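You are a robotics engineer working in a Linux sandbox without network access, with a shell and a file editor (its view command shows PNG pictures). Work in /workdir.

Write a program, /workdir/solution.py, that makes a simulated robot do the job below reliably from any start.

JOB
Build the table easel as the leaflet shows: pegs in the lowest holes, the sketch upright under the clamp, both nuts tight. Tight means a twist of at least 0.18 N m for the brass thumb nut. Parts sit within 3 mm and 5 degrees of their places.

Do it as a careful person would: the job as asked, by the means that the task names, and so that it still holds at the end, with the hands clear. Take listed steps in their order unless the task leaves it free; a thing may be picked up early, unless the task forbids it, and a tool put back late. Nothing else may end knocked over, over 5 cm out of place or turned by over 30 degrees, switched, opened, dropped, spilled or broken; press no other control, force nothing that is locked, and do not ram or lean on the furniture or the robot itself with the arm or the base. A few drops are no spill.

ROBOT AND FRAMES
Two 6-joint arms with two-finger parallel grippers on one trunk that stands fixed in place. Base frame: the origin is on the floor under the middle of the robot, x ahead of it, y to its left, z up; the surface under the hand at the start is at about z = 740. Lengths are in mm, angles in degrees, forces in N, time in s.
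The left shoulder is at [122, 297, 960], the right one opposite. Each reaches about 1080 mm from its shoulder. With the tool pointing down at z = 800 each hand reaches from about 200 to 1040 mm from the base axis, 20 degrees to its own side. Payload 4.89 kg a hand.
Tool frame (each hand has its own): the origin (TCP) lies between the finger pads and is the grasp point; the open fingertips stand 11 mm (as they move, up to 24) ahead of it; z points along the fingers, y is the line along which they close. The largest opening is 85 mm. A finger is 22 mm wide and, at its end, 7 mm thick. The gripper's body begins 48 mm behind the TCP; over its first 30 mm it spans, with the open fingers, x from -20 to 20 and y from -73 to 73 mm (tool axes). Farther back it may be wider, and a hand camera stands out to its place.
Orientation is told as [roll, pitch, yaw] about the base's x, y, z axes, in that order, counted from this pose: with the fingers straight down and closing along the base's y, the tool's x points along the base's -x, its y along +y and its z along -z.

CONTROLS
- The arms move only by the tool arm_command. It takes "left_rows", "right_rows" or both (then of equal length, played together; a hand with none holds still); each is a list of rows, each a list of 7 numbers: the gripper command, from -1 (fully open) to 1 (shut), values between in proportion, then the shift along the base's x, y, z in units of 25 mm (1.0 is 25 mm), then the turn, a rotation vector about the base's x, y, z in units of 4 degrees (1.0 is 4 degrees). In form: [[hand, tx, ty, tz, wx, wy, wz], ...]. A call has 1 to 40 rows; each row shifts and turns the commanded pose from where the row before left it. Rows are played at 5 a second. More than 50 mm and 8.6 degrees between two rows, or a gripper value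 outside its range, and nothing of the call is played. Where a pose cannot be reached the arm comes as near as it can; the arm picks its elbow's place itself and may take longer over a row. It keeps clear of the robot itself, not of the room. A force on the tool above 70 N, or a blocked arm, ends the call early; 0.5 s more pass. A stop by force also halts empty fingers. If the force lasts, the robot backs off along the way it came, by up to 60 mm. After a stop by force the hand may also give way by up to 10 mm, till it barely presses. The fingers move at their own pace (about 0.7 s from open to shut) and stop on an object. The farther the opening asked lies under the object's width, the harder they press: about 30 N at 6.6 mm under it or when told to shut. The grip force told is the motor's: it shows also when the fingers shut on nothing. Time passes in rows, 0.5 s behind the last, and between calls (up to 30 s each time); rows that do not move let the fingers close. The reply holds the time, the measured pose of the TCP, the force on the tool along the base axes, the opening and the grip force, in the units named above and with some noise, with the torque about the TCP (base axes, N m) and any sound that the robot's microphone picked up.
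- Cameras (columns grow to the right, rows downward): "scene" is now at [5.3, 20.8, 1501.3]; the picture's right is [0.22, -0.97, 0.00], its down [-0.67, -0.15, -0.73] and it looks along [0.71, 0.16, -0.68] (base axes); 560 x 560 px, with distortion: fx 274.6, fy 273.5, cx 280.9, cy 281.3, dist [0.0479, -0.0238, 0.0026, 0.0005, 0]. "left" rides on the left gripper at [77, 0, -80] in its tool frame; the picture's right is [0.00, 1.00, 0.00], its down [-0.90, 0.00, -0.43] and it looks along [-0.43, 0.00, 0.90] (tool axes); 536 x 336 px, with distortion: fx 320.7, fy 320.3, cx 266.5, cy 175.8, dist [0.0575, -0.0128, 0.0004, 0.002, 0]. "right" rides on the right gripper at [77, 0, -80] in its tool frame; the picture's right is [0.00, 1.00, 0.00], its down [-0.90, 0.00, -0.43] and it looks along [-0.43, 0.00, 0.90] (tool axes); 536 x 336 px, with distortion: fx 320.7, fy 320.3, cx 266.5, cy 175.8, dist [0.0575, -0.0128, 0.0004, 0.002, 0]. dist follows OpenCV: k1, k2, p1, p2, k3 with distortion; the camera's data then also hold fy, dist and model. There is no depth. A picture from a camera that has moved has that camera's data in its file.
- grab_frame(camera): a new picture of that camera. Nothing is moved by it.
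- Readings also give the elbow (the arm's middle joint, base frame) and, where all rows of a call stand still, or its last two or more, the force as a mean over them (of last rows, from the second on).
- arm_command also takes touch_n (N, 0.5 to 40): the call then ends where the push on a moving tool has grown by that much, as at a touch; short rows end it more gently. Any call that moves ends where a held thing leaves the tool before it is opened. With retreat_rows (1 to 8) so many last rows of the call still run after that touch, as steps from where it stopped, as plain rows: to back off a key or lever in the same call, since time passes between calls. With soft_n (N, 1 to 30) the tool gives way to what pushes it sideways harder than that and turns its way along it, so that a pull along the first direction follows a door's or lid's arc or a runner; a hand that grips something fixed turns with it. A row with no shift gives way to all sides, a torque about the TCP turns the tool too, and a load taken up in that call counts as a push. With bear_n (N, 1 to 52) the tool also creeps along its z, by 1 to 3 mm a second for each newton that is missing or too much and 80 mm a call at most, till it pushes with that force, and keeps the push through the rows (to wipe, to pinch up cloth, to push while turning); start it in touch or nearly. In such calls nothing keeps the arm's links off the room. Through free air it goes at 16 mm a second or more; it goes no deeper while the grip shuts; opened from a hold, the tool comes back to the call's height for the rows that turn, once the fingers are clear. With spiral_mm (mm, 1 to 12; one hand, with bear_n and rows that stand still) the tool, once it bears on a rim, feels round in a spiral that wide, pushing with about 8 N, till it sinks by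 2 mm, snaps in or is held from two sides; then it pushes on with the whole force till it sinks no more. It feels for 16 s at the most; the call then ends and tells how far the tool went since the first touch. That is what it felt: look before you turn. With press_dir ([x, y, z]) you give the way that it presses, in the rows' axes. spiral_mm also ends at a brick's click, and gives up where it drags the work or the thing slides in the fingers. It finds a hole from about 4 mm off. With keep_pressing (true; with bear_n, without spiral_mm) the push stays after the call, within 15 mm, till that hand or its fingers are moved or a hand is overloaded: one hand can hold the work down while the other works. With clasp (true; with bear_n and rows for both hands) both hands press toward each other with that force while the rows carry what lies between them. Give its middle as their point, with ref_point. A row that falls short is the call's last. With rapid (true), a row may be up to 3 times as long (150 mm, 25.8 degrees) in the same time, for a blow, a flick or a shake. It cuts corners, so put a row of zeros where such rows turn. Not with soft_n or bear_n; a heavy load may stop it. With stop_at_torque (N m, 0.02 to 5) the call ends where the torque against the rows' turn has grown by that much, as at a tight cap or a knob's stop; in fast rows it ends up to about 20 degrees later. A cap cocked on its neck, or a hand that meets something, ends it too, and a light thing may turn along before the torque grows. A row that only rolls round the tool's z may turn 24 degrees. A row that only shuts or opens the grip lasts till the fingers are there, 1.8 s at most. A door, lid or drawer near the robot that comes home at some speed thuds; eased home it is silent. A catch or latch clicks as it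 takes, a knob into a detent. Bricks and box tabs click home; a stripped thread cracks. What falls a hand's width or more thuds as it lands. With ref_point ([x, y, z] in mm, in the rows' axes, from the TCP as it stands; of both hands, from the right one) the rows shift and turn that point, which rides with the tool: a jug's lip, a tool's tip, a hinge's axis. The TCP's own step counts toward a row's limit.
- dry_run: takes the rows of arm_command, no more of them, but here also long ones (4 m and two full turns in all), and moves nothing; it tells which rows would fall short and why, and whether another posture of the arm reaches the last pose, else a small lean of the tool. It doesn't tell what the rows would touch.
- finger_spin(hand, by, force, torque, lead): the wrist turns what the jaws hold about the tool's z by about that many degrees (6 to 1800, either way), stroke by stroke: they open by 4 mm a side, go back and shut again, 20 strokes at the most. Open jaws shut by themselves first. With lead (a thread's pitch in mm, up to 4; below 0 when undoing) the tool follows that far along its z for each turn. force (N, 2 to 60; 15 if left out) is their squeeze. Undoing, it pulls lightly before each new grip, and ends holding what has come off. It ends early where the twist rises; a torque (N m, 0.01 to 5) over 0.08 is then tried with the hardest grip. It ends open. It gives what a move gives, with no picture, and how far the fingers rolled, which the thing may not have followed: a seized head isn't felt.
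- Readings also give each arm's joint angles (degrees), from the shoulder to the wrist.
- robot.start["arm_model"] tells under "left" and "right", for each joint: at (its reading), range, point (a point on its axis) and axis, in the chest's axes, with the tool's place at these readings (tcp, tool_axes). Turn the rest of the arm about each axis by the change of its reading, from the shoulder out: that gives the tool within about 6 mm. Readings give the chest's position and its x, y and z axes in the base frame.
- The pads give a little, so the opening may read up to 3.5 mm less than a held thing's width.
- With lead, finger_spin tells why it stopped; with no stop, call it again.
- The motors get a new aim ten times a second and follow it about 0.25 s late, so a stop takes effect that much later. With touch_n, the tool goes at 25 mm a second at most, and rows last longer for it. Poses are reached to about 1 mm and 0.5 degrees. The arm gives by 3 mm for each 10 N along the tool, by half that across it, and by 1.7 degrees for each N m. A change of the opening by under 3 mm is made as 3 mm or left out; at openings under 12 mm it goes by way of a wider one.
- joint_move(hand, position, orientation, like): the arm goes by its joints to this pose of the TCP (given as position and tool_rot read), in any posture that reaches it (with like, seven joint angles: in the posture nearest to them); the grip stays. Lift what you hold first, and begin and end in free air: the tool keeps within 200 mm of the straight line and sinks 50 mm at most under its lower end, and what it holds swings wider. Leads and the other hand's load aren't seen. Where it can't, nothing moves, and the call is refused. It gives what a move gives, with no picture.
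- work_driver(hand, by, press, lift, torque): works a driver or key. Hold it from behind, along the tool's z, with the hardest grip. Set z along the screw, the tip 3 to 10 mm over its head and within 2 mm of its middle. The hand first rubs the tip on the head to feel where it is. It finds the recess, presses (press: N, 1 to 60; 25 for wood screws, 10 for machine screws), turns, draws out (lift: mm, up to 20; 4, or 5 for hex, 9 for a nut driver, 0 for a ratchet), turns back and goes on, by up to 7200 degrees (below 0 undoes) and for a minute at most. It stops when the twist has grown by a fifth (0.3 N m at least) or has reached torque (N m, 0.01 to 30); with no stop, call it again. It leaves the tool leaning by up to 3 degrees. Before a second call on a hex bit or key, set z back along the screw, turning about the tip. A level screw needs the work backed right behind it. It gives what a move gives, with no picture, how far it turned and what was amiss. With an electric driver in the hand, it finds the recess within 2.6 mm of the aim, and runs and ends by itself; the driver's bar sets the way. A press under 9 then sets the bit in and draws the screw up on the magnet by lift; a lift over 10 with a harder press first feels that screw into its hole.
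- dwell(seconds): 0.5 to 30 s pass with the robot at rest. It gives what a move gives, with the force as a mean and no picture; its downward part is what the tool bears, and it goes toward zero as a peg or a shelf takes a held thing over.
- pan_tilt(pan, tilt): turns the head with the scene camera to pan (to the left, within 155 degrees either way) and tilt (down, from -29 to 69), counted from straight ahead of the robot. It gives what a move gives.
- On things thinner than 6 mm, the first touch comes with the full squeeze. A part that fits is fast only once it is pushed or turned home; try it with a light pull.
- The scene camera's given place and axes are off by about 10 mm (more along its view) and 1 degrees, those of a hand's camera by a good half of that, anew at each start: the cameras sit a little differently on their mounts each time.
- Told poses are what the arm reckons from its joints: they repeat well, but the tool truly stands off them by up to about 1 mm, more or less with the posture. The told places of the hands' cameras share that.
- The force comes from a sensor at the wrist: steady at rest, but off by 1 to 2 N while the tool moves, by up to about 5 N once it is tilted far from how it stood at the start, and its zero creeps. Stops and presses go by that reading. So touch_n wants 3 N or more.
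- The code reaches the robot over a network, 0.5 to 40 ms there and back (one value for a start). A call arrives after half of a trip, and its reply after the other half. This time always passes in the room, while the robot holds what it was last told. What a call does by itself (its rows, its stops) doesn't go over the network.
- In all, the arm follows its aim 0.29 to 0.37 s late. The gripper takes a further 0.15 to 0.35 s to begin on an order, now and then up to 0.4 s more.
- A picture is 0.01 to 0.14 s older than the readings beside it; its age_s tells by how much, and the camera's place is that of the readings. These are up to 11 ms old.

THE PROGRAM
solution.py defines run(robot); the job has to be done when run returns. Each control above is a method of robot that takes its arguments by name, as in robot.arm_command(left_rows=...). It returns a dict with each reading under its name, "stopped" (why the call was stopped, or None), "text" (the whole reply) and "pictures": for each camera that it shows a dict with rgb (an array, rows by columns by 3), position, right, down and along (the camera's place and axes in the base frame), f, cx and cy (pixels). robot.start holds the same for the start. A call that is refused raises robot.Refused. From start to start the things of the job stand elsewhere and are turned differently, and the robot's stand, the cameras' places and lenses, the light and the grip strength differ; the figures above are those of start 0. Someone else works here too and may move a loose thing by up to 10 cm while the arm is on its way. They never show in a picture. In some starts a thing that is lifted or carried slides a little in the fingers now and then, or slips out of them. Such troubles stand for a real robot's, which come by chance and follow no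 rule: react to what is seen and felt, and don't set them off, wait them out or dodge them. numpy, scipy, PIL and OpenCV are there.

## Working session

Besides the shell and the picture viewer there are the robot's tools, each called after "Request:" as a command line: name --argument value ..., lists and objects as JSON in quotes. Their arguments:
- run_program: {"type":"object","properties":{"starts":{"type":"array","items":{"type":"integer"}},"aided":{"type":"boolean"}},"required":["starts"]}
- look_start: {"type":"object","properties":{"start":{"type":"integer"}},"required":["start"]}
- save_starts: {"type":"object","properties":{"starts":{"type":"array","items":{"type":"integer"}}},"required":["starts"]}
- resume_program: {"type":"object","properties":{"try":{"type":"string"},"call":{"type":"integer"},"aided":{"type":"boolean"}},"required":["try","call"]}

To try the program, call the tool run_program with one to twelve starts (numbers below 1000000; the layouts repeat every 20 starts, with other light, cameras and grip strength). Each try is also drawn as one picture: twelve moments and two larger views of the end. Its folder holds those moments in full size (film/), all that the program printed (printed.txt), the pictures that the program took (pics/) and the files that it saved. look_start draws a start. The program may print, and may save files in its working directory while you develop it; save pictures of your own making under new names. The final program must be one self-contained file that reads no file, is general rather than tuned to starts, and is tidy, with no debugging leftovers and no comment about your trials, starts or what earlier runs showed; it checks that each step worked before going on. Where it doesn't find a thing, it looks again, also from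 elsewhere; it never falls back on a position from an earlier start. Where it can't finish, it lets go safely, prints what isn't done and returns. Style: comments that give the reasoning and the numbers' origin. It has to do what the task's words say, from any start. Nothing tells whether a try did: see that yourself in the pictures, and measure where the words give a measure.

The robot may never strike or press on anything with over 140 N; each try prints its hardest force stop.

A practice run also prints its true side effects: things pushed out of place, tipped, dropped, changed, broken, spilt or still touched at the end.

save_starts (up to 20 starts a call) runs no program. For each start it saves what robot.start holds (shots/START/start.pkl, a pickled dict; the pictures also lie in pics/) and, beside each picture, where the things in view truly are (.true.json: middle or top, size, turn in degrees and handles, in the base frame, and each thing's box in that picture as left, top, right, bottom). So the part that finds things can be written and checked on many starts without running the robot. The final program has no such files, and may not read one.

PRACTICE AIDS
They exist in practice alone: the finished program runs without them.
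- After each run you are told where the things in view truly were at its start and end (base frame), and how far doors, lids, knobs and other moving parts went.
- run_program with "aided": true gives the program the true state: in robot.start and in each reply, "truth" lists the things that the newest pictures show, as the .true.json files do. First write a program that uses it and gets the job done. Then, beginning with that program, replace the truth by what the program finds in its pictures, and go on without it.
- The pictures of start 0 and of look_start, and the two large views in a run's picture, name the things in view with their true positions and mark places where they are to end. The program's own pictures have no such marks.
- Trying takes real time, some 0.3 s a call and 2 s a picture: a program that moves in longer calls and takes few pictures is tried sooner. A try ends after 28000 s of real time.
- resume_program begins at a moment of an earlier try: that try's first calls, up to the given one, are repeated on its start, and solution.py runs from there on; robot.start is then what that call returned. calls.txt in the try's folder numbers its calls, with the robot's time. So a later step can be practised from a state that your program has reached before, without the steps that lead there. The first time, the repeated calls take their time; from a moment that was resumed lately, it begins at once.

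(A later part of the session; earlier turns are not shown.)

Request:
run_program --starts '[34]'

```text
start 34: the program ran to its end; ended at 56 s after 54 calls; force stops 0; side effects: none; picture: runs/005_start34/film.png
truly, at the start (base frame, mm): easel base middle [650.0, 87.0, 770.0], turned -92.0 degrees; canvas ledge middle [590.0, 346.0, 749.0], turned -88.0 degrees; sketched canvas middle [666.0, -290.0, 811.0], turned -109.0 degrees; canvas clamp middle [675.0, 341.0, 749.0], turned -100.0 degrees; top rail middle [761.0, 340.0, 746.0], turned -96.0 degrees; steel water cup middle [472.0, 29.0, 765.0], turned -60.0 degrees; easel upright middle [452.0, 242.0, 748.0], turned 11.0 degrees; ledge peg middle [813.0, -24.0, 764.0], turned -92.0 degrees; brass washer middle [500.0, -222.0, 769.0], turned -93.0 degrees; easel upright middle [526.0, 317.0, 748.0], turned -3.0 degrees; ledge peg middle [866.0, -50.0, 764.0], turned 180.0 degrees; brass washer middle [497.0, -277.0, 769.0], turned -93.0 degrees; brass thumb nut middle [489.0, -351.0, 767.0], turned -93.0 degrees; brass thumb nut middle [545.0, -354.0, 767.0], turned -93.0 degrees; small parts block middle [520.0, -293.0, 754.0], turned -93.0 degrees; canvas holder middle [666.0, -290.0, 755.0], turned -109.0 degrees
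truly, at the end (base frame, mm): easel base middle [650.0, 87.0, 770.0], turned -92.0 degrees; canvas ledge middle [590.0, 346.0, 749.0], turned -88.0 degrees; sketched canvas middle [666.0, -290.0, 811.0], turned -109.0 degrees; canvas clamp middle [675.0, 341.0, 749.0], turned -100.0 degrees; top rail middle [761.0, 340.0, 746.0], turned -96.0 degrees; steel water cup middle [472.0, 29.0, 765.0], turned -60.0 degrees; easel upright middle [452.0, 242.0, 748.0], turned 11.0 degrees; ledge peg middle [813.0, -24.0, 764.0], turned -92.0 degrees; brass washer middle [500.0, -222.0, 769.0], turned -93.0 degrees; easel upright middle [526.0, 317.0, 748.0], turned -3.0 degrees; ledge peg middle [866.0, -50.0, 764.0], turned 180.0 degrees; brass washer middle [497.0, -277.0, 769.0], turned -93.0 degrees; brass thumb nut middle [489.0, -351.0, 767.0], turned -93.0 degrees; brass thumb nut middle [545.0, -354.0, 767.0], turned -93.0 degrees; easel leaflet middle [916.0, 231.0, 873.0], turned -95.0 degrees; small parts block middle [520.0, -293.0, 754.0], turned -93.0 degrees
 317.6, 1020.7] [0.0, 0.1, -0.1] [0.2, -0.1, -0.1] [0.0, 0.02, 0.0] 85.3 None
0.3 11.8 [675.6, 317.6, 1020.7] [0.0, 0.1, -0.1] [0.2, -0.3, 0.0] [0.03, 0.02, -0.01] 85.3 None
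b 13.3 [575.7, 316.9, 970.9] [-0.1, 0.0, 31.8] [0.2, -0.5, -0.1] [0.05, 0.05, -0.02] 85.3 None
zero 14.1 [575.7, 316.9, 970.9] [0.0, 0.2, 31.8] [0.5, -0.3, 0.5] [0.04, 0.07, -0.01] 85.3 None
zero 14.9 [575.8, 316.9, 970.9] [0.0, 0.2, 31.8] [0.7, -0.3, 0.2] [0.04, 0.1, -0.01] 85.3 None
c 16.8 [676.1, 317.2, 1020.7] [0.1, 0.2, -0.1] [-0.1, -0.5, 0.2] [0.06, -0.02, -0.01] 85.3 None
zero 17.6 [676.0, 317.3, 1020.7] [0.1, 0.1, -0.1] [0.1, -0.8, 0.5] [0.11, 0.01, -0.01] 85.3 None
zero 18.4 [676.0, 317.3, 1020.7] [0.1, 0.1, -0.1] [0.2, -0.7, 0.3] [0.09, 0.03, -0.01] 85.3 None
left hand would fall short: row 1 (row 1: joint 3 at its end (1 is at the shoulder); short by 502.0 mm and 0.0 degrees; no clear posture reaches the last pose from here) dict_keys(['stopped', 'text', 'left hand would fall short', 'pictures'])
g-1 24.8 [599.3, 149.9, 900.3] [-0.1, -0.3, 0.0] [0.7, -0.6, 0.2] [0.09, 0.09, -0.01] 85.3 None
g-0.5 27.5 [600.7, 150.1, 899.3] [-0.1, -0.3, 0.0] [0.4, -0.1, 0.2] [0.01, 0.05, -0.01] 64.4 None
g0 30.3 [599.6, 150.0, 900.3] [-0.1, -0.3, 0.0] [0.4, -0.3, 0.0] [0.04, 0.07, -0.01] 42.5 None
g0.25 33.0 [599.6, 150.0, 900.3] [-0.1, -0.3, 0.0] [0.4, 0.1, -0.1] [-0.02, 0.06, -0.01] 32.4 None
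g0.5 35.8 [600.4, 149.8, 899.4] [-0.1, -0.3, 0.0] [0.1, -0.2, 0.1] [0.02, 0.01, 0.0] 21.2 None
g0.65 38.6 [599.4, 149.8, 899.8] [-0.1, -0.3, 0.0] [-0.1, -0.9, 0.5] [0.11, -0.01, 0.0] 15.1 None
g1 41.3 [600.5, 149.9, 900.1] [-0.1, -0.3, 0.0] [0.0, -0.3, 0.4] [0.03, 0.01, 0.0] 0.0 None
gr_side [ 570.  -61. 1058.] [569.4, -62.0, 1057.6] None
time_s: 54.9
left_position: [600.1, 100.0, 949.9]
left_tool_rot: [-0.1, -0.1, 89.9]
left_contact_force: [-0.1, -0.5, -0.3]
left_ft_torque: [0.06, 0.0, 0.0]
left_width: 21.6
left_gripper_force: 0.0
left_joint angles: [18.4, 21.7, 0.0, 92.9, 114.6, 90.1, 108.3]
left_elbow: [207.0, 364.0, 1355.0]
right_position: [569.3, -62.1, 1057.4]
right_tool_rot: [-1.0, -59.8, 90.5]
right_contact_force: [0.3, 1.4, -1.4]
right_ft_torque: [0.13, 0.11, -0.08]
right_width: 85.3
right_gripper_force: 0.0
right_joint angles: [1.7, 10.5, 0.0, 111.0, 125.4, 30.3, -86.1]
right_elbow: [137.0, -411.1, 1378.0]
left joints allow a turn about the tool's z of: [280.0, -60.0]
chest position: [0.1, 0.2, 959.9]
chest axes: [[1.0, 0.0, 0.0], [0.0, 1.0, 0.0], [0.0, 0.0, 1.0]]
head pan, tilt: [0.6, 49.5]
```

```bash
cd /workdir/dev; head -14 ../runs/005_start34/printed.txt; python3 -c "
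from mont import *
import glob
d='../runs/005_start34/'
mont([d+f'{k}.png' for k in 'gr_side gr_side_22 gr_front gr_front_22 fing_85 fing_64 fing_42 fing_21 fing_0'.split()],'../m0.png',3,1,gain=1.5)
"
```

```text
s 0.0 [574.7, 467.3, 1020.7] [0.0, 0.1, -0.1] [0.0, 0.0, 0.0] [0.0, 0.0, 0.0] 85.3 None
a 2.3 [674.4, 318.8, 1020.7] [0.0, 0.1, 0.0] [0.2, 0.0, 0.1] [0.0, 0.03, -0.01] 85.3 None
dw 3.3 [674.4, 318.8, 1020.7] [0.0, 0.1, 0.0] [0.0, -0.1, 0.0] [0.01, 0.01, 0.0] 85.3 None
dw 4.3 [674.4, 318.8, 1020.7] [0.0, 0.1, 0.0] [0.2, -0.2, 0.4] [0.03, 0.03, -0.02] 85.3 None
dw 5.3 [674.4, 318.8, 1020.7] [0.0, 0.1, 0.0] [0.3, -0.2, 0.1] [0.03, 0.04, 0.0] 85.3 None
zero 7.0 [674.5, 317.7, 1020.7] [0.0, 0.1, -0.1] [-0.3, -0.1, 0.4] [0.01, -0.04, 0.0] 85.3 None
zero 7.8 [674.5, 317.7, 1020.7] [0.0, 0.1, -0.1] [0.3, 0.1, 0.3] [-0.01, 0.05, 0.0] 85.3 None
zero 8.6 [674.5, 317.7, 1020.7] [0.0, 0.1, -0.1] [0.2, -0.2, 0.7] [0.02, 0.03, 0.0] 85.3 None
0.3 9.4 [675.6, 317.6, 1020.7] [0.0, 0.1, -0.1] [-0.1, -0.1, -0.2] [0.0, -0.02, -0.01] 85.3 None
0.3 10.2 [675.6, 317.6, 1020.7] [0.0, 0.1, -0.1] [0.2, -0.2, -0.3] [0.02, 0.03, -0.01] 85.3 None
0.3 11.0 [675.6, 317.6, 1020.7] [0.0, 0.1, -0.1] [0.2, -0.1, -0.1] [0.0, 0.02, 0.0] 85.3 None
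0.3 11.8 [675.6, 317.6, 1020.7] [0.0, 0.1, -0.1] [0.2, -0.3, 0.0] [0.03, 0.02, -0.01] 85.3 None
b 13.3 [575.7, 316.9, 970.9] [-0.1, 0.0, 31.8] [0.2, -0.5, -0.1] [0.05, 0.05, -0.02] 85.3 None
zero 14.1 [575.7, 316.9, 970.9] [0.0, 0.2, 31.8] [0.5, -0.3, 0.5] [0.04, 0.07, -0.01] 85.3 None
```

View /workdir/m0.png

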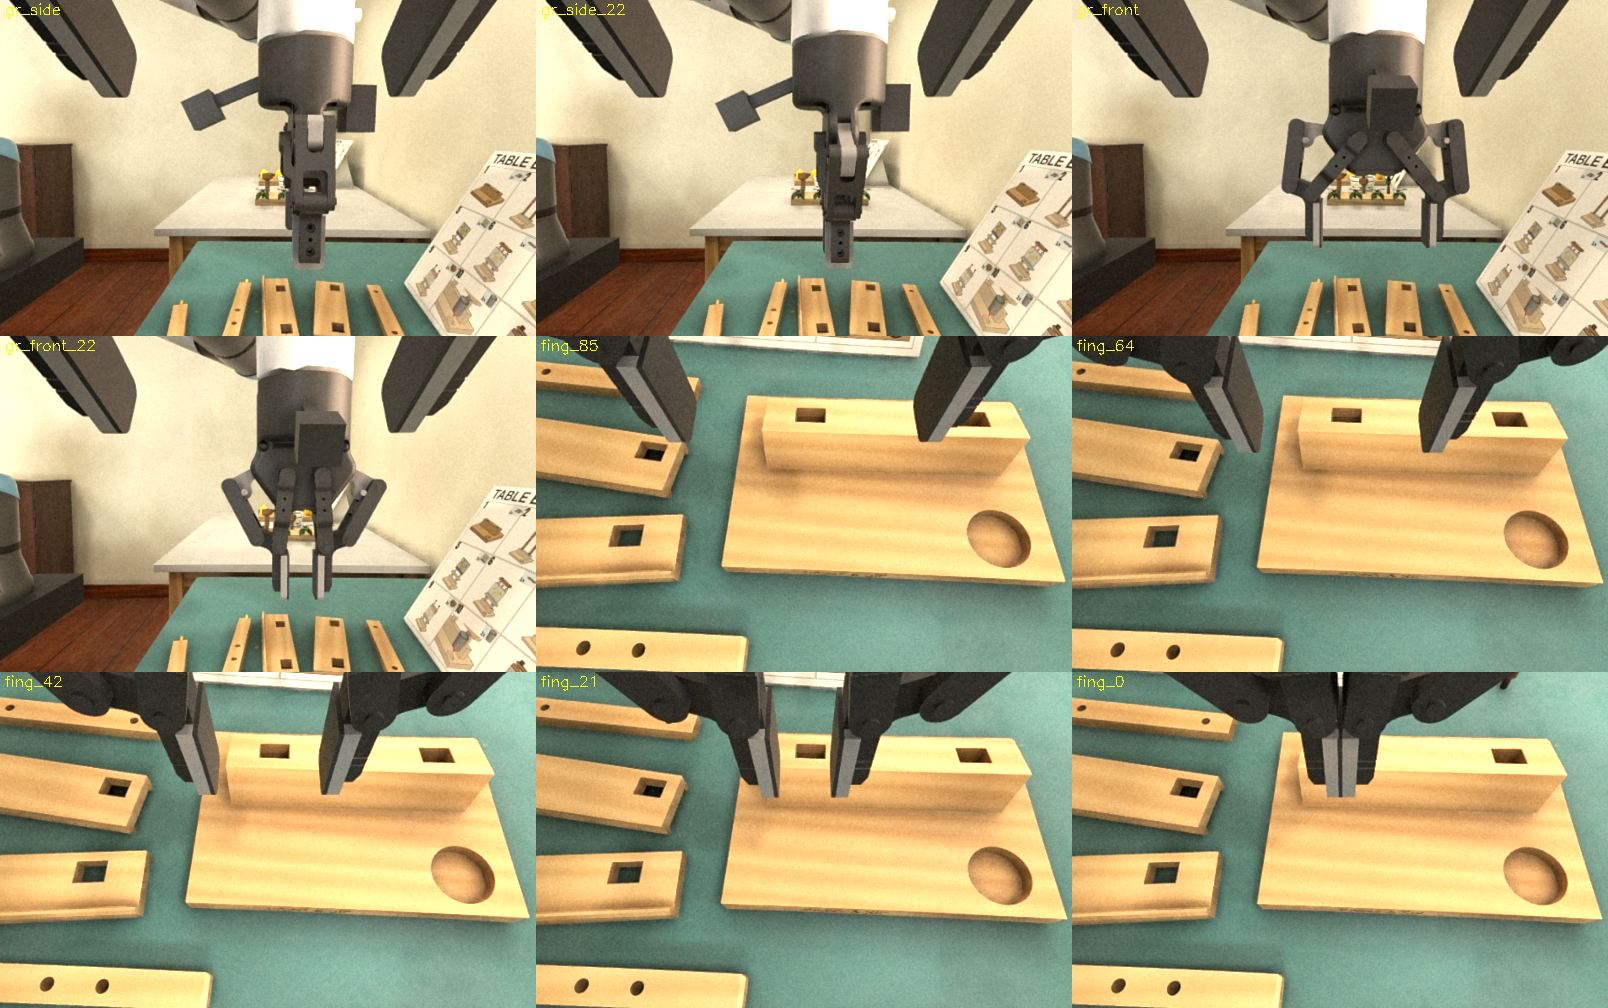

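```bash
cd /workdir/dev
cat > p3_parts.py <<'E'


# ---------------------------------------------------------------------------
# The kit. Sizes were measured on the parts; places follow the leaflet.
# In each part's frame x runs along the easel's width, -y is the front and z is up.
# ---------------------------------------------------------------------------
SPAN = 60.0             # the uprights stand this far to each side of the middle
SOCKET_DEPTH = 30.0
POST = 235.0            # an upright's wood; its stud goes on to STUD_TIP
STUD_TIP = 257.0
LOW_HOLE = 68.0         # the lowest of three peg holes, 35 mm apart
BOARD = 12.0            # thickness of ledge, clamp and rail
LEDGE_Z = LOW_HOLE + 7  # the ledge lies on the pegs' 14 mm heads
CANVAS = np.array([178.0, 16.0, 127.0])
SOCKETS = shift(0, 28.8, 55.5) @ rx(-10)            # top of the base's block, leaning back
FEET = SOCKETS @ shift(0, 0, -SOCKET_DEPTH)         # heights on the easel count from here
RECESS = shift(82, -50, 18)
FLIP = rx(180)


def base_shape():
    s = Shape()
    s.box((240, 160, 18), shift(0, 0, 9))
    s.box((190, 38, 44), SOCKETS @ shift(0, 0, -22), skip=("-z",))
    for side in (-1, 1):
        s.rim(SOCKETS @ shift(side * SPAN), 22.5, 16.5)
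    s.ring(RECESS, 44.4)
    return s


def upright_shape():
    s = Shape()
    s.box((22, 16, POST - 4), shift(0, 0, POST / 2), skip=("-z", "+z"))
    for z, up in ((0, -1), (POST, 1)):      # the ends have 2 mm chamfers
        for side in (-1, 1):
            s.edge((-9, 6 * side, z), (9, 6 * side, z), up * Z, unit((0, side, up)), step=2)
            s.edge((9 * side, -6, z), (9 * side, 6, z), up * Z, unit((side, 0, up)), step=2)
            s.edge((-11, 8 * side, z - 2 * up), (11, 8 * side, z - 2 * up), side * Y, unit((0, side, up)), step=2)
            s.edge((11 * side, -8, z - 2 * up), (11 * side, 8, z - 2 * up), side * X, unit((side, 0, up)), step=2)
    for k in range(3):
        for side in (-1, 1):
            s.ring(shift(0, 8 * side, LOW_HOLE + 35 * k) @ rx(-90 * side), 8.2)
    s.round(shift(), POST, STUD_TIP - 1, 5.6, group=2)
    s.ring(shift(0, 0, STUD_TIP), 5.0, outer=True, group=2)
    s.solids.append((shift(0, 0, (POST + STUD_TIP) / 2 - 1), np.array([2.0, 2.0, 11.5])))
    return s


def slider_shape(length):
    """Ledge or clamp; the origin is on the board's underside, between the square holes."""
    s = Shape()
    for side in (-1, 1):
        s.rim(shift(side * SPAN, 0, BOARD), 23, 17)
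        s.rim(shift(side * SPAN) @ FLIP, 23, 17)
    if length == 200:       # the ledge: one lip, on top at the front
        s.box((length, 50, BOARD), shift(0, -9, 6), skip=("-y+z",))
        s.box((length, 3.8, 5.4), shift(0, -32, 14.7), skip=("-z",))
    else:                   # the clamp: two lips underneath
        s.box((length, 50, BOARD), shift(0, -9, 6), skip=("-y-z", "+y-z"))
        for y in (-32, 14):
            s.box((length, 3.8, 5.4), shift(0, y, -2.7), skip=("+z",))
    return s


def rail_shape():
    s = Shape()
    s.box((170, 24, BOARD), shift(0, 0, 6))
    for side in (-1, 1):
        s.ring(shift(side * SPAN, 0, BOARD), 7.9)
        s.ring(shift(side * SPAN) @ FLIP, 7.9)
    return s


def turned_shape(*sections, bore=None):
    """A round part from (z0, z1, d0, d1) sections; its solids are the inscribed boxes."""
    s = Shape()
    for z0, z1, d0, d1 in sections:
        if z1 - z0 > 3:
            s.round(shift(), z0, z1, d0, d1)
        s.ring(shift(0, 0, z0) @ FLIP, d0, outer=True, group=0)
        s.ring(shift(0, 0, z1), d1, outer=True, group=0)
        for a in (0, 30, 60):
            s.solids.append((shift(0, 0, (z0 + z1) / 2) @ rz(a), np.array([0.35 * d0, 0.35 * d0, (z1 - z0) / 2])))
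    if bore:
        s.ring(shift(0, 0, sections[0][0]) @ FLIP, bore)
        s.ring(shift(0, 0, sections[-1][1]), bore)
    return s


def peg_shape():
    """The origin is at the tip of the 16 mm pin. The head's ends are rounded by 1 mm."""
    s = turned_shape((0.5, 16, 7.7, 7.7), (16.5, 47.3, 13.8, 13.8))
    return s


def cup_shape():
    """The polished wall mirrors the table, so only the rim is a dependable edge."""
    s = Shape()
    s.ring(shift(0, 0, 49.3), 48.0, outer=True)
    s.ring(shift(0, 0, 49.6), 45.0)
    for a in (0, 30, 60):
        s.solids.append((shift(0, 0, 24) @ rz(a), np.array([16.0, 16.0, 24.0])))
    return s


def plain_shape(size, lift=0.0):
    s = Shape()
    s.box(size, shift(0, 0, lift + size[2] / 2))
    return s


SHAPES = {
    "base": base_shape(),
    "upright": upright_shape(),
    "peg": peg_shape(),
    "ledge": slider_shape(200),
    "canvas": plain_shape(CANVAS),
    "clamp": slider_shape(164),
    "rail": rail_shape(),
    "washer": turned_shape((0, 2, 21, 21), bore=6.4),
    "nut": turned_shape((0, 4, 14, 14), (4, 15, 25.6, 25.6), bore=6.0),
    "cup": cup_shape(),
    "block": plain_shape((200, 100, 20)),
}
E
cat > p5_arm.py <<'E'


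# ---------------------------------------------------------------------------
# One arm: its kinematics, the room it takes, and its moves.
# ---------------------------------------------------------------------------
DOWN = np.diag([-1.0, 1.0, -1.0, 1.0])      # the tool at roll = pitch = yaw = 0
CAMERA = shift(77, 0, -80)                  # the hand camera's mount in the tool frame
CAMERA[:3, :3] = np.array([Y, unit((-0.903, 0, -0.43)), unit((-0.43, 0, 0.903))]).T


class Trouble(Exception):
    """A step did not work out; the text says how."""


def tip_reach(width):
    """How far the fingertips stand ahead of the TCP: 11 mm open, 24 mm nearly shut,
    swinging on 57 mm links in between."""
    return 24 - 57 + np.sqrt(57 ** 2 - (width / 2 - 6.3) ** 2)


def finger_boxes(width):
    """Pad, finger and knuckle on each side, as boxes in the tool frame."""
    tip, y = tip_reach(width), width / 2
    return [(shift(0, side * (y + dy), tip + dz), np.array(half)) for side in (-1, 1)
            for dy, dz, half in ((3.7, -19, (11, 3.7, 19)), (10, -22, (8, 4, 17)), (16, -53, (18, 16, 18)))]


def hand_balls(width):
    """The gripper as balls (x, y, z, radius) in the tool frame."""
    tip, y = tip_reach(width), width / 2
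    balls = [(0, 0, -68, 22), (0, 0, -108, 40), (0, 0, -140, 42), (0, 0, -185, 42),   # body and flange
             (-42, 0, -88, 17), (-42, 0, -106, 17), (55, 0, -100, 10), (81, 0, -89, 20)]  # boxes, camera
    for side in (-1, 1):
        balls += [(x, side * (y + 3.5), tip - back, 3.5) for x in (-7.5, 0, 7.5) for back in (3.5, 12, 22)]
        balls += [(0, side * (y + 8), tip - 14, 7), (0, side * (y + 8), tip - 26, 8), (0, side * 25, -68, 21)]
        for x in (-7, 7):
            balls += [(x, side * (y + 14), tip - 46, 12), (x, side * (38 + 0.28 * width), -50 - 0.1 * width, 12),
                      (x, side * (46 + 0.17 * width), -66 - 0.12 * width, 12)]
    return np.array(balls)


def between(A, B, step=25.0, angle=7.0, spin=0):
    """Poses from A (left out) to B: the TCP goes straight, the tool's axis swings the short
    way, and the tool rolls about that axis, by spin whole turns more than it must."""
    axis = np.cross(A[:3, 2], B[:3, 2])
    swing = np.degrees(np.arctan2(np.linalg.norm(axis), A[:3, 2] @ B[:3, 2]))
    axis = axis / (np.linalg.norm(axis) + 1e-12)
    roll = heading((inv(turn(axis * swing) @ A) @ B)[:3, 0]) + 360 * spin
    n = max(1, int(np.ceil(max(np.linalg.norm(B[:3, 3] - A[:3, 3]) / step, np.hypot(swing, roll) / angle))))
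    poses = []
    for t in np.arange(1, n + 1) / n:
        T = turn(axis * swing * t) @ A @ rz(roll * t)
        T[:3, 3] = (1 - t) * A[:3, 3] + t * B[:3, 3]
        poses.append(T)
    return poses


def angle_about(axis, a, b):
    a, b = a - axis * (a @ axis), b - axis * (b @ axis)
    return np.degrees(np.arctan2(axis @ np.cross(a, b), a @ b))


class Arm:
    def __init__(self, robot, side):
        self.robot, self.side = robot, side
        self.sign = 1 if side == "left" else -1
        model = robot.start["arm_model"][side]
        chest = shift(*robot.start["chest position"])
        chest[:3, :3] = np.array(robot.start["chest axes"]).T
        used = [0, 1, 3, 4, 5, 6]       # the model's third joint is a fixed dummy
        self.at = np.array(model["at"])[used]
        self.range = np.array(model["range"])[used]
        self.points = apply(chest, np.array(model["point"])[used])
        self.axes = unit(np.array(model["axis"])[used] @ chest[:3, :3].T)
        self.tool = shift(*model["tcp"])
        self.tool[:3, :3] = np.array(model["tool_axes"]).T
        self.tool = chest @ self.tool
        self.mount = np.eye(4)          # the camera's true pose in its told frame
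        self.opening = 85.0             # as asked for
        self.load = None                # the thing in the fingers
        self.read(robot.start)
        self.aim = self.pose

    def read(self, reply):
        self.reply = reply
        self.pose = Rotation.from_euler("xyz", reply[self.side + "_tool_rot"], degrees=True).as_rotvec(degrees=True)
        self.pose = shift(*reply[self.side + "_position"]) @ turn(self.pose) @ DOWN
        self.force = np.array(reply[self.side + "_contact_force"], float)
        self.torque = np.array(reply[self.side + "_ft_torque"], float)
        self.width = float(reply[self.side + "_width"])
        self.squeeze = float(reply[self.side + "_gripper_force"])
        return reply

    def posture(self, T):
        """Joint angles for a tool pose, with the elbow and wrist bent as at the start, and
        the points along the arm; None where the pose is out of reach."""
        up, lift, _, _, cross, roll = self.axes
        p = self.points
        wrist0 = p[5] + roll * ((p[4] - p[5]) @ roll)       # where the last two axes meet
        wrist = apply(T @ inv(self.tool), wrist0)
        offset, out = (wrist0 - p[0]) @ lift, (wrist - p[0])[:2]
        if np.linalg.norm(out) < abs(offset) + 80:
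            return None
        pan = (heading(out) + np.degrees(np.arccos(offset / np.linalg.norm(out))) - heading(lift)) * up[2]
        swivel = shift(*p[0]) @ turn(up * pan) @ shift(*-p[0])
        T, wrist = inv(swivel) @ T, apply(inv(swivel), wrist)
        z0, z = self.tool[:3, 2], T[:3, 2]
        if abs(z @ lift) > 0.94:        # within 20 degrees of the wrist's singular pose
            return None
        pitch = angle_about(lift, np.cross(lift, z0), np.cross(lift, z))
        tilt = turn(lift * pitch)
        bend = angle_about(cross, z0, tilt[:3, :3].T @ z)
        spin = angle_about(roll, self.tool[:3, 0], (tilt @ turn(cross * bend))[:3, :3].T @ T[:3, 0])
        fore_end = wrist + apply(tilt, p[3] - wrist0)
        upper, fore, span = (v - lift * (v @ lift) for v in (p[2] - p[1], p[3] - p[2], fore_end - p[1]))
        a, b, c = (np.linalg.norm(v) for v in (upper, fore, span))
        if not abs(a - b) < c < a + b:
            return None
        elbow = np.degrees(np.arccos((c * c - a * a - b * b) / (2 * a * b))) - angle_about(lift, upper, fore)
        shoulder = angle_about(lift, upper + apply(turn(lift * elbow), fore), span)
        change = np.array([pan, shoulder, elbow, (pitch - shoulder - elbow) * (self.axes[3] @ lift), bend, spin])
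        middle = self.range.mean(1)
        q = middle + wrap(self.at + change - middle)
        knee = p[1] + apply(turn(lift * shoulder), p[2] - p[1])
        chain = [knee + lift * ((p[3] - p[2]) @ lift), fore_end, wrist + apply(tilt, p[4] - wrist0), wrist]
        return q, apply(swivel, chain)

    def slack(self, q):
        """Degrees left to the nearest joint stop. A straight elbow counts as one from 12
        degrees before: there the model's 6 mm of doubt matter."""
        return min((q - self.range[:, 0] - [0, 0, 10, 0, 0, 0]).min(), (self.range[:, 1] - q).min())

    def balls(self, T, width, chain):
        """Hand, wrist and forearm as balls in the base frame."""
        hand = hand_balls(width)
        links = [np.c_[np.linspace(a, b, n), np.full(n, 52.0)]
                 for a, b, n in zip(chain, chain[1:], (8, 3, 3))]
        return np.vstack([np.c_[apply(T, hand[:, :3]), hand[:, 3]]] + links)

    def rows(self, poses):
        rows, last = [], self.aim
        for T in poses:
            rows.append([1 - self.opening / 42.5, *(T[:3, 3] - last[:3, 3]) / 25, *rotvec_of(T @ inv(last)) / 4])
            last = T
        return [[float(v) for v in row] for row in rows]

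    def play(self, poses, **options):
        """Run through the poses; returns why the arm stopped early, or None."""
        for i in range(0, len(poses), 40):
            chunk = poses[i:i + 40]
            reply = self.read(self.robot.arm_command(**{self.side + "_rows": self.rows(chunk)}, **options))
            self.aim = chunk[-1]
            if reply["stopped"] or "bear_n" in options:
                self.aim = self.pose
            if reply["stopped"]:
                return reply["stopped"]
        return None

    def line(self, T, step=25.0, rest=0, **options):
        """Go straight to T, then stand for some rows, which gives a mean force."""
        return self.play(between(self.aim, T, step) + [T] * rest, **options)

    def jaws(self, opening):
        self.opening = float(np.clip(opening, 0, 85))
        self.play([self.aim] * 3)

    def look(self):
        view = View(self.robot.grab_frame(camera=self.side)["pictures"][self.side])
        view.pose = view.told @ self.mount
        view.tool = self.pose
        self.mask_fingers(view)
        return view

    def mask_fingers(self, view):
        blind = np.zeros(view.blind.shape, np.uint8)
        for pose, half in finger_boxes(self.width):
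            corners = np.array(list(itertools.product(*[(-h, h) for h in half])))
            cv2.fillConvexPoly(blind, cv2.convexHull(view.project(apply(view.tool @ pose, corners)).astype(np.int32)), 1)
        view.blind = cv2.dilate(blind, np.ones((7, 7), np.uint8)) > 0
E
cat > build.py <<'E'
import sys,glob
parts=sorted(glob.glob('/workdir/dev/p[0-9]*_*.py'))
src=''.join(open(p).read() for p in parts)
for extra in sys.argv[1:]: src+='\n\n'+open('/workdir/dev/'+extra).read()
open('/workdir/solution.py','w').write(src)
print(len(src.splitlines()),'lines')
E
cat > t_ik.py <<'E'
import pickle,types
exec(open('../solution.py').read())
np.set_printoptions(precision=1,suppress=True)
r=types.SimpleNamespace(start=pickle.load(open('../shots/0/start.pkl','rb')))
L,R=Arm(r,'left'),Arm(r,'right')
def P(p,rpy): return shift(*p)@rz(rpy[2])@ry(rpy[1])@rx(rpy[0])@DOWN
print(L.posture(P([617.4,215.3,1025.5],[.2,-45,.2])),[10.3, 6.5, 0.0, 124.1, 175.1, 97.6, 7.5])
print(L.posture(P([600.1,100,949.9],[0,0,90]))[0],[18.4, 21.7, 0.0, 92.9, 114.6, 90.1, 108.3])
print(R.posture(P([569.3,-62.1,1057.4],[-1,-59.8,90.5]))[0],[1.7, 10.5, 0.0, 111.0, 125.4, 30.3, -86.1])
import time;t=time.time()
for i in range(200): L.posture(L.pose)
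print((time.time()-t)/200)
E
python3 build.py; python3 t_ik.py
```

```text
613 lines
(array([ 10.3,   6.5, 124.2, 175.2,  97.6,   7.5]), array([[ 106.4,  404.6, 1382.2],
       [ 398.8,  351.5, 1126.6],
       [ 376.1,  226.6, 1126.6],
       [ 446.2,  213.8, 1196.6]])) [10.3, 6.5, 0.0, 124.1, 175.1, 97.6, 7.5]
[ 18.3  21.7  92.9 114.6  90.  108.3] [18.4, 21.7, 0.0, 92.9, 114.6, 90.1, 108.3]
[  1.6  10.5 111.2 125.6  30.3 -86. ] [1.7, 10.5, 0.0, 111.0, 125.4, 30.3, -86.1]
0.00030068039894104003
```

```bash
cd /workdir/dev; cat > x_common.py <<'E'
import pickle
np.set_printoptions(precision=2,suppress=True,linewidth=170)
def draw(v,items,s=2):
    im=cv2.resize(v.rgb[:,:,::-1],None,fx=s,fy=s,interpolation=cv2.INTER_CUBIC)
    for sh,T in items:
        t=Trace(v,sh,inv(v.pose)@T,[b for s2,T2 in items if T2 is not T for b in placed(s2,T2)]).search(2.5); m=t.match(np.zeros(len(t.uv)),1)[0]
        for p,mm in zip(t.uv,m): cv2.circle(im,tuple((((p+.5)*s-.5)*16).round().astype(int)),14,(0,255,0) if abs(mm)<.7 else (255,0,0) if abs(mm)<2 else (0,0,255),-1,cv2.LINE_AA,4)
    return im
def fit1(views,shape,pose,frame,sigma,screens=(),reaches=(8,4,2.5)):
    at=lambda x: frame@twist(x)@inv(frame)@pose
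    x,cov,tr=adjust([(v,shape,screens,None) for v in views],lambda x:[inv(v.pose)@at(x) for v in views],sigma,reaches)
    m=np.concatenate([t.miss for t in tr]); print('   fit',x,'sd',np.sqrt(np.diag(cov)),'n',len(m),'ok %.2f'%(abs(m)<1).mean())
    return at(x)
FLAT=[10,10,.7,1e-3,1e-3,5]
def show(a,t=''): print(t,'t',a.reply['time_s'],a.pose[:3,3],'F',a.force,'T',a.torque,'w',a.width,a.squeeze,a.reply['stopped'],[l for l in a.reply['text'].split('\n') if not l.startswith(('left_','right_','chest','head','time_s','left joints','right joints'))])
def snap(a,name,items=()):
    v=a.look(); cv2.imwrite(name+'.png',draw(v,items)); return v
def via(a,T,z=1050):
    A=a.aim.copy();A[2,3]=max(z,A[2,3]);B=T.copy();B[2,3]=max(z,B[2,3])
    a.play(between(a.aim,A,45)+between(A,B,45)+between(B,T,45))
def P(p,rpy): return shift(*p)@rz(rpy[2])@ry(rpy[1])@rx(rpy[0])@DOWN
def axes(z,x,p):
    T=shift(*p); z=unit(z);x=unit(x); T[:3,:3]=np.array([x,np.cross(z,x),z]).T; return T
FIXL=twist([0.35,2.58,-10.01,0.18,0.11,0.08])
E
cat > x1.py <<'E'
def run(robot):
    L,R=Arm(robot,'left'),Arm(robot,'right'); L.mount=FIXL
    R.line(P((480,-450,1100),(0,0,0)),45)
    base=shift(649.93,87.17,740)@rz(-92.42); US=SHAPES['upright']
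    a=np.radians(52); s,c=np.sin(a),np.cos(a)
    G=axes((0,c,-s),(0,-s,-c),(0,6.5-23.8*c-11*s,115))
    for k,(U,side) in enumerate([(shift(526,317,748)@rz(-2.75)@rx(-90)@shift(0,0,-128.5),1),(shift(452,242,748)@rz(11)@rx(-90)@shift(0,0,-128.5),-1)]):
        L.opening=45
        via(L,moved(U@G,(0,0,70)),1000)
        v=L.look(); U=fit1([v],US,U,shift(*apply(U,(0,0,120))),FLAT); cv2.imwrite(f'a{k}_pre.png',draw(v,[(US,U)]))
        L.line(moved(U@G,(0,0,12))); L.line(U@G,touch_n=5); show(L,'down')
        L.jaws(0); show(L,'shut'); H=inv(L.pose)@U
        L.line(moved(L.aim,(0,0,60)),rest=3); show(L,'lifted')
        v=L.look(); H=inv(L.pose)@fit1([v],US,L.pose@H,L.pose,[2,.5,2,.5,3,.5]); cv2.imwrite(f'a{k}_lift.png',draw(v,[(US,L.pose@H)]))
        goal=base@FEET@shift(side*SPAN)
        via(L,goal@shift(0,0,42)@inv(H),1080); L.line(L.aim,rest=2); show(L,'above')
        v=L.look(); H=inv(L.pose)@fit1([v],US,L.pose@H,L.pose,[2,.5,2,.5,3,.5])
        base=fit1([v],SHAPES['base'],base,base,FLAT,placed(US,L.pose@H)); cv2.imwrite(f'a{k}_above.png',draw(v,[(US,L.pose@H),(SHAPES['base'],base)]))
        goal=base@FEET@shift(side*SPAN)
        for h in (34,30,27,24,20,15,10,6,3,0,-2,-4,-6,-8,-10):
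            st=L.line(goal@shift(0,0,h)@inv(H),rest=2); f=goal[:3,:3].T@L.force
            print(h,untwist(inv(goal)@L.pose@H),f,L.torque,st,L.reply['text'].split('\n')[-1][:60] if 'head' not in L.reply['text'].split('\n')[-1] else '')
            if f[2]>22 or st: break
        show(L,'in')
        snap(L,f'a{k}_in',[(US,L.pose@H),(SHAPES['base'],base)])
        L.line(goal@shift(0,0,h+5)@inv(H),rest=2); show(L,'relaxed')
        L.jaws(50); L.line(L.aim@shift(0,0,-60))
        v=L.look(); U=fit1([v],US,goal,goal,[1,1,5,2,2,2]); cv2.imwrite(f'a{k}_out.png',draw(v,[(US,U),(SHAPES['base'],base)]))
    via(L,P((480,450,1100),(0,0,0)),1100)
E
python3 build.py x_common.py x1.py
```

```text
670 lines
```

Request:
run_program --starts '[34]'

```text
start 34: the program ran to its end; ended at 88 s after 62 calls; force stops 0; side effects: none; picture: runs/006_start34/film.png
truly, at the start (base frame, mm): easel base middle [650.0, 87.0, 770.0], turned -92.0 degrees; canvas ledge middle [590.0, 346.0, 749.0], turned -88.0 degrees; sketched canvas middle [666.0, -290.0, 811.0], turned -109.0 degrees; canvas clamp middle [675.0, 341.0, 749.0], turned -100.0 degrees; top rail middle [761.0, 340.0, 746.0], turned -96.0 degrees; steel water cup middle [472.0, 29.0, 765.0], turned -60.0 degrees; easel upright middle [452.0, 242.0, 748.0], turned 11.0 degrees; ledge peg middle [813.0, -24.0, 764.0], turned -92.0 degrees; brass washer middle [500.0, -222.0, 769.0], turned -93.0 degrees; easel upright middle [526.0, 317.0, 748.0], turned -3.0 degrees; ledge peg middle [866.0, -50.0, 764.0], turned 180.0 degrees; brass washer middle [497.0, -277.0, 769.0], turned -93.0 degrees; brass thumb nut middle [489.0, -351.0, 767.0], turned -93.0 degrees; brass thumb nut middle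 [545.0, -354.0, 767.0], turned -93.0 degrees; small parts block middle [520.0, -293.0, 754.0], turned -93.0 degrees; canvas holder middle [666.0, -290.0, 755.0], turned -109.0 degrees
truly, at the end (base frame, mm): easel base middle [650.0, 87.0, 770.0], turned -92.0 degrees; canvas ledge middle [590.0, 346.0, 749.0], turned -88.0 degrees; sketched canvas middle [666.0, -290.0, 811.0], turned -109.0 degrees; canvas clamp middle [675.0, 341.0, 749.0], turned -100.0 degrees; top rail middle [761.0, 340.0, 746.0], turned -96.0 degrees; steel water cup middle [472.0, 29.0, 765.0], turned -60.0 degrees; easel upright middle [700.0, 145.0, 888.0], turned -92.0 degrees; ledge peg middle [813.0, -24.0, 764.0], turned -92.0 degrees; brass washer middle [500.0, -222.0, 769.0], turned -93.0 degrees; easel upright middle [695.0, 25.0, 888.0], turned -92.0 degrees; ledge peg middle [866.0, -50.0, 764.0], turned 180.0 degrees; brass washer middle [497.0, -277.0, 769.0], turned -93.0 degrees; brass thumb nut middle [489.0, -351.0, 767.0], turned -93.0 degrees; brass thumb nut middle [545.0, -354.0, 767.0], turned -93.0 degrees; small parts block middle [520.0, -293.0, 754.0], turned -93.0 degrees; canvas holder middle [666.0, -290.0, 755.0], turned -109.0 degrees
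6 [673.9  25.9 877.8] F [-1.  -0.9 -0.5] T [ 0.12 -0.03  0.08] w 22.0 39.2 None []
   fit [ 0.41  0.66 -0.58 -0.23  0.07  0.18] sd [0.34 0.64 0.54 0.54 0.12 1.88] n 145 ok 0.65
   fit [-1.09  0.27 -0.06  0.    0.   -0.3 ] sd [0.13 0.23 0.47 0.   0.   0.13] n 116 ok 1.00
down t 51.4 [453.5 229.2 764. ] F [ 0.5 -0.2 -4. ] T [-0.37 -0.08 -0.06] w 44.6 0.0 None []
shut t 53.0 [453.3 229.3 764. ] F [ 0.5 -0.3 -3.9] T [-0.35 -0.1  -0.09] w 22.0 38.5 None []
lifted t 54.8 [453.1 229.5 823.6] F [-0.3  0.  -5.3] T [-0.48 -0.17 -0.01] w 22.0 39.4 None []
   fit [ 0.91  0.45 -0.3  -0.24 -0.51  0.1 ] sd [0.51 0.15 0.53 0.3  0.34 0.39] n 90 ok 1.00
above t 62.5 [689.4 145.2 923.1] F [-0.3 -1.1 -0.8] T [ 0.12 -0.08  0.07] w 22.0 38.8 None []
   fit [-0.29 -0.19  0.09  0.05 -0.44 -0.03] sd [0.65 0.18 0.63 0.31 0.42 0.4 ] n 90 ok 0.93
   fit [ 0.12 -0.38 -0.11  0.    0.   -0.09] sd [0.14 0.2  0.3  0.   0.   0.09] n 226 ok 0.84
34 [ 0.54  1.39 33.55  0.35 -0.12  0.22] [ 0.99  0.32 -0.96] [ 0.1  -0.04  0.05] None 
30 [ 0.78  1.12 29.35  0.25 -0.12  0.22] [ 1.01  0.13 -1.6 ] [ 0.1  -0.1   0.05] None 
27 [ 0.23  0.97 26.08  0.15 -0.04  0.28] [ 0.43 -0.48 -1.2 ] [0.15 0.05 0.03] None 
24 [ 0.32  1.37 23.2   0.25 -0.12  0.22] [ 0.63 -0.54 -0.81] [0.11 0.03 0.07] None 
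20 [ 0.17  1.03 18.77  0.25 -0.12  0.22] [ 1.11 -0.01 -0.81] [0.13 0.   0.08] None 
15 [ 0.01  0.91 14.18  0.25 -0.12  0.22] [ 1.4   0.25 -1.07] [ 0.15 -0.04  0.08] None 
10 [ 0.35  1.03  9.63  0.35 -0.12  0.22] [ 1.19  0.33 -0.96] [ 0.15 -0.03  0.07] None 
6 [ 0.15  0.8   5.03  0.15 -0.07 -0.08] [ 1.47  0.97 -1.66] [ 0.07 -0.23  0.16] None 
3 [ 0.16  0.82  4.94  0.15 -0.08  0.02] [ 1.63 -1.06  2.96] [ 0.17 -0.1   0.2 ] None 
0 [ 0.18  1.02  1.51  0.25 -0.07 -0.08] [ 0.81 -0.56  2.24] [ 0.11 -0.2   0.15] None 
-2 [ 0.4   0.69  0.55  0.15 -0.08  0.02] [ 0.76 -2.18  4.49] [ 0.14 -0.14  0.22] None 
-4 [ 0.05  0.71 -3.01  0.25  0.01 -0.02] [ 0.92 -0.84  2.7 ] [ 0.18 -0.21  0.23] None 
-6 [ 0.08  0.28 -4.1   0.15 -0.    0.08] [ 0.58 -2.55  4.83] [ 0.16 -0.15  0.23] None 
-8 [ 0.16  0.84 -4.92  0.25  0.01 -0.02] [ 0.46 -2.73  7.54] [ 0.21 -0.14  0.22] None 
-10 [ 0.16  0.95 -4.91  0.35  0.01 -0.02] [ 0.28 -3.68 11.13] [ 0.23 -0.07  0.21] None 
in t 80.7 [680.2 145.8 877.4] F [-1.7 -0.2 11.6] T [ 0.23 -0.07  0.21] w 22.0 38.9 None []
relaxed t 82.0 [680.3 145.8 877.4] F [-0.5 -1.2  2.3] T [ 0.21 -0.26  0.22] w 22.0 38.6 None []
   fit [ 0.42 -0.12 -1.06 -0.75  0.04  0.27] sd [0.34 0.87 0.56 0.65 0.12 1.93] n 145 ok 0.59
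```

```bash
cd /workdir/dev; sed -n 1,24p ../runs/006_start34/printed.txt; python3 -c "
from mont import *
d='../runs/006_start34/'
mont([d+f'a{k}_{n}.png' for k in (0,1) for n in 'pre above out'.split()],'../m0.png',3,.52)
"
```

```text
   fit [-1.15  0.39  0.08  0.    0.   -0.61] sd [0.12 0.21 0.44 0.   0.   0.12] n 119 ok 1.00
down t 10.1 [523.9 304.3 765. ] F [ 0.2  0.3 -4. ] T [-0.43  0.   -0.03] w 45.4 0.1 None []
shut t 11.9 [524.  304.4 765. ] F [ 0.   0.6 -3.9] T [-0.4   0.   -0.01] w 22.0 39.1 None []
lifted t 13.7 [523.7 304.3 824.8] F [ 0.3 -0.1 -5. ] T [-0.45  0.03 -0.07] w 22.0 39.3 None []
   fit [ 0.35  0.3  -0.51 -0.28 -0.34  0.16] sd [0.52 0.15 0.53 0.31 0.35 0.39] n 90 ok 1.00
above t 21.0 [682.3  25.1 923.1] F [-0.1 -1.1 -1.5] T [ 0.11 -0.1   0.06] w 22.0 39.1 None []
   fit [ 0.23 -0.05  0.69  0.04 -0.22 -0.03] sd [0.61 0.16 0.59 0.31 0.4  0.4 ] n 90 ok 0.97
   fit [-0.4   0.17  0.08 -0.    0.   -0.07] sd [0.12 0.16 0.23 0.   0.   0.07] n 226 ok 0.99
34 [-0.28  0.34 33.96 -0.13  0.08 -0.01] [ 1.32 -0.08 -1.54] [ 0.15 -0.14  0.09] None 
30 [-0.23  0.02 29.44 -0.13  0.08 -0.01] [ 1.12 -0.09 -1.54] [ 0.12 -0.14  0.06] None 
27 [-0.31  0.05 26.39 -0.13  0.08 -0.01] [ 1.69  0.41 -1.35] [ 0.12 -0.1   0.1 ] None 
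24 [ 0.03 -0.26 23.6  -0.13  0.08 -0.01] [ 1.48  0.8  -1.28] [ 0.16 -0.09  0.09] None 
20 [-0.05 -0.17 19.65 -0.13  0.08 -0.01] [ 1.1   0.14 -1.09] [ 0.11 -0.07  0.06] None 
15 [ 0.1  -0.38 14.54 -0.13  0.08 -0.01] [ 1.09  0.32 -0.96] [ 0.11 -0.09  0.07] None 
10 [ 0.14 -0.49  9.95 -0.13  0.08 -0.01] [ 1.09  0.53 -1.02] [ 0.14 -0.06  0.07] None 
6 [ 0.24 -0.18  6.46 -0.23  0.08 -0.01] [ 0.92 -0.25 -0.65] [0.11 0.01 0.07] None 
3 [ 0.08 -0.21  2.59 -0.13  0.08 -0.01] [ 1.2   0.2  -1.39] [ 0.15 -0.09  0.07] None 
0 [-0.07 -0.11 -0.85 -0.13  0.16  0.05] [ 1.05 -0.76 -1.76] [ 0.15 -0.03  0.08] None 
-2 [ 0.04  0.26 -2.32  0.07  0.16  0.05] [ 1.56 -1.15 -0.61] [ 0.18 -0.03  0.11] None 
-4 [ 0.17 -0.07 -4.41  0.07  0.16  0.05] [ 1.53 -0.57 -1.01] [0.2  0.05 0.11] None 
-6 [ 0.17  0.2  -5.38  0.17  0.16  0.05] [ 1.34 -1.26  1.71] [ 0.19 -0.05  0.11] None 
-8 [ 0.18  0.21 -5.39  0.27  0.16  0.05] [ 1.23 -1.69  5.29] [ 0.24 -0.01  0.12] None 
-10 [ 0.18  0.21 -5.39  0.27  0.16  0.05] [ 0.15 -2.71  9.07] [0.18 0.02 0.08] None 
in t 39.3 [673.6  25.9 877.8] F [-1.1 -0.1  9.4] T [0.18 0.02 0.08] w 22.0 38.9 None []
```

View /workdir/m0.png

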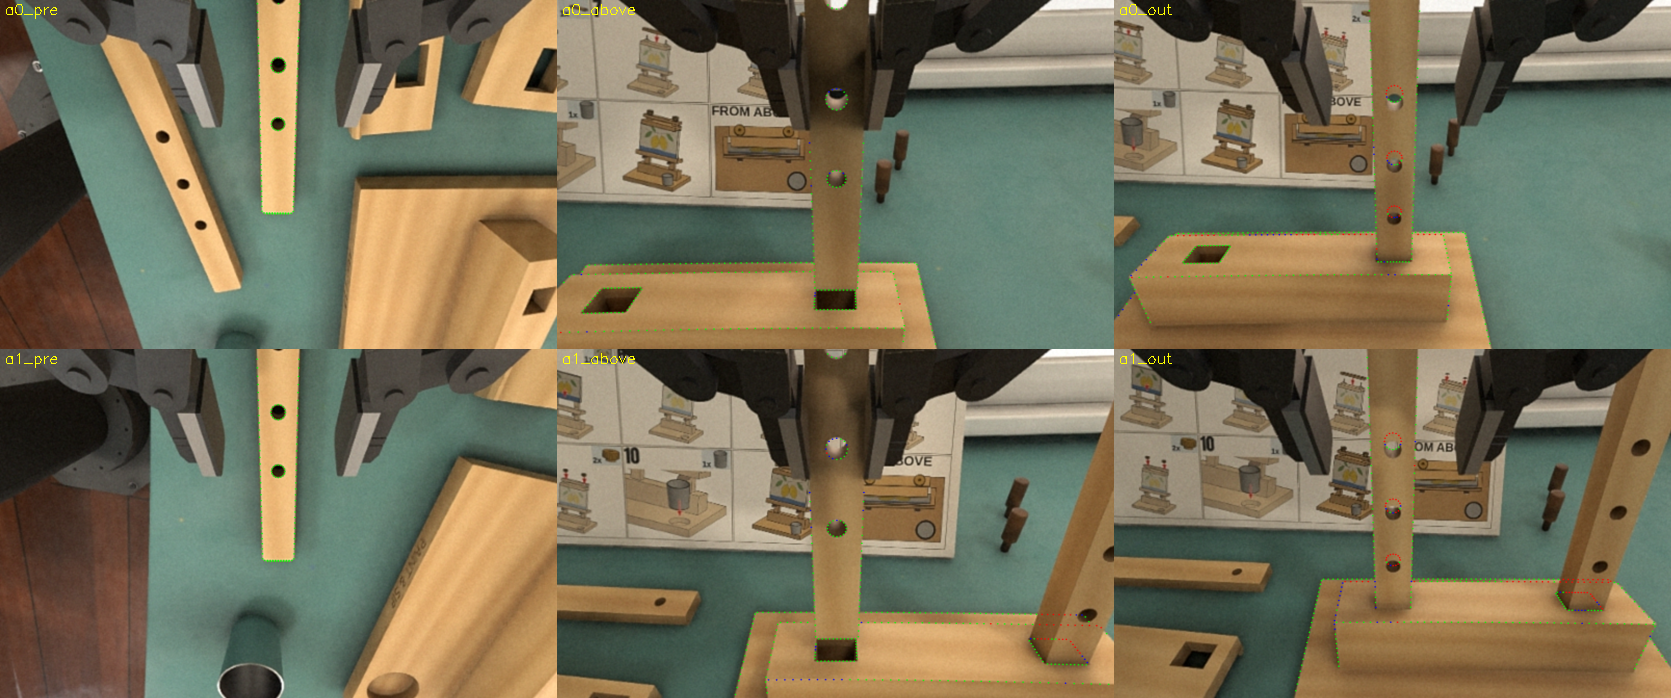

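```bash
cd /workdir/dev; sed -i 's/^SOCKET_DEPTH = 30.0/SOCKET_DEPTH = 35.0/' p3_parts.py; tail -3 ../runs/006_start34/calls.txt | cut -c1-200
cat >> x_common.py <<'E'
def lookat(a,target,R,dist):
    T=R.copy(); T[:3,3]=0; C=T@CAMERA
    T[:3,3]=np.array(target)-C[:3,2]*dist-C[:3,3]; return T
def calib(a,base,screens,Ts):
    V=[]
    for T in Ts: via(a,T,0); V.append(a.look())
    at=lambda x: base@twist(np.r_[x[6:9],0,0,x[9]])
    x,cov,tr=adjust([(v,SHAPES['base'],screens,None) for v in V],lambda x:[inv(v.told@twist(x[:6]))@at(x) for v in V],[6,6,8,1,1,1,10,10,2,3],(20,14,8,4,2.5))
    print('calib',x,np.sqrt(np.diag(cov)),[round((abs(t.miss)<1).mean(),2) for t in tr]); a.mount=twist(x[:6]); return at(x)
def creep(a,goal,H,hs,limit=22,sign=1):
    for h in hs:
        st=a.line(goal@shift(0,0,h)@inv(H),rest=2); f=goal[:3,:3].T@a.force
        print(h,untwist(inv(goal)@a.pose@H),f,a.torque,st or '',[l for l in a.reply['text'].split('\n') if not l.startswith(('left','right','chest','head','time_s'))] or '')
        if f[2]>limit or st: break
    return h
E
cat > x2.py <<'E'
def run(robot):
    L,R=Arm(robot,'left'),Arm(robot,'right'); L.mount=FIXL
    base=shift(649.93,87.17,740)@rz(-92.42); US=SHAPES['upright']; PS=SHAPES['peg']
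    ups=[base@FEET@shift(s*SPAN) for s in (1,-1)]
    scr=sum([placed(US,u) for u in ups],[])
    c=apply(base,(0,0,30))
    via(R,P((500,-150,1120),(0,0,0)),1120)
    base=calib(R,base,scr,[lookat(R,c,P((0,0,0),o),d) for o,d in [((0,0,0),400),((0,-25,70),330),((0,-30,0),280),((0,-10,-45),360),((0,25,0),420)]])
    ups=[base@FEET@shift(s*SPAN) for s in (1,-1)]
    s=c=np.sqrt(.5)
    G=axes((0,-s,-c),(0,-c,s),(0,9*s,44))
    for k,(p,yaw) in enumerate([((813,-24),170),((866,-50),150)]):
        Pg=shift(*p,740)@rz(yaw); R.opening=40
        via(R,Pg@G@shift(0,0,-70),1120)
        v=R.look(); Pg=fit1([v],PS,Pg,Pg,[5,5,.3,1e-3,1e-3,1e-3]); cv2.imwrite(f'b{k}_pre.png',draw(v,[(PS,Pg)]))
        R.line(Pg@G); R.jaws(0); show(R,'shut'); H=inv(R.pose)@Pg
        R.line(moved(R.aim,(0,0,60)))
        v=R.look(); H=inv(R.pose)@fit1([v],PS,R.pose@H,R.pose@shift(0,0,9),[2,.5,2,.5,3,.5]); cv2.imwrite(f'b{k}_lift.png',draw(v,[(PS,R.pose@H)]))
        U=ups[k]; goal=U@shift(0,8,LOW_HOLE)@rx(90)
        via(R,goal@shift(0,-13,40)@inv(H),1130)
        v=R.look(); U=fit1([v],US,U,U,[1,1,2,1,1,1],placed(PS,R.pose@H)+placed(SHAPES['base'],base)); cv2.imwrite(f'b{k}_front.png',draw(v,[(PS,R.pose@H),(US,U),(SHAPES['base'],base)]))
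        goal=U@shift(0,8,LOW_HOLE)@rx(90)
        h=creep(R,goal,H,(22,18,16,14,12,10,8,6,4,2,0,-2,-4,-6),20)
        v=R.look(); U=fit1([v],US,U,U,[3,3,2,1,1,1],placed(PS,R.pose@H)+placed(SHAPES['base'],base)); cv2.imwrite(f'b{k}_in.png',draw(v,[(PS,R.pose@H),(US,U),(SHAPES['base'],base)]))
        creep(R,goal,H,(h+3,h+6,h+8))
        R.jaws(35); R.line(R.aim@shift(0,0,-60))
        v=snap(R,f'b{k}_out',[(PS,goal),(US,U),(SHAPES['base'],base)])
    via(R,P((480,-450,1100),(0,0,0)),1100)
E
python3 build.py x_common.py x2.py
```

```text
60 85.0 s arm_command
61 85.0 s grab_frame
62 88.3 s arm_command
684 lines
```

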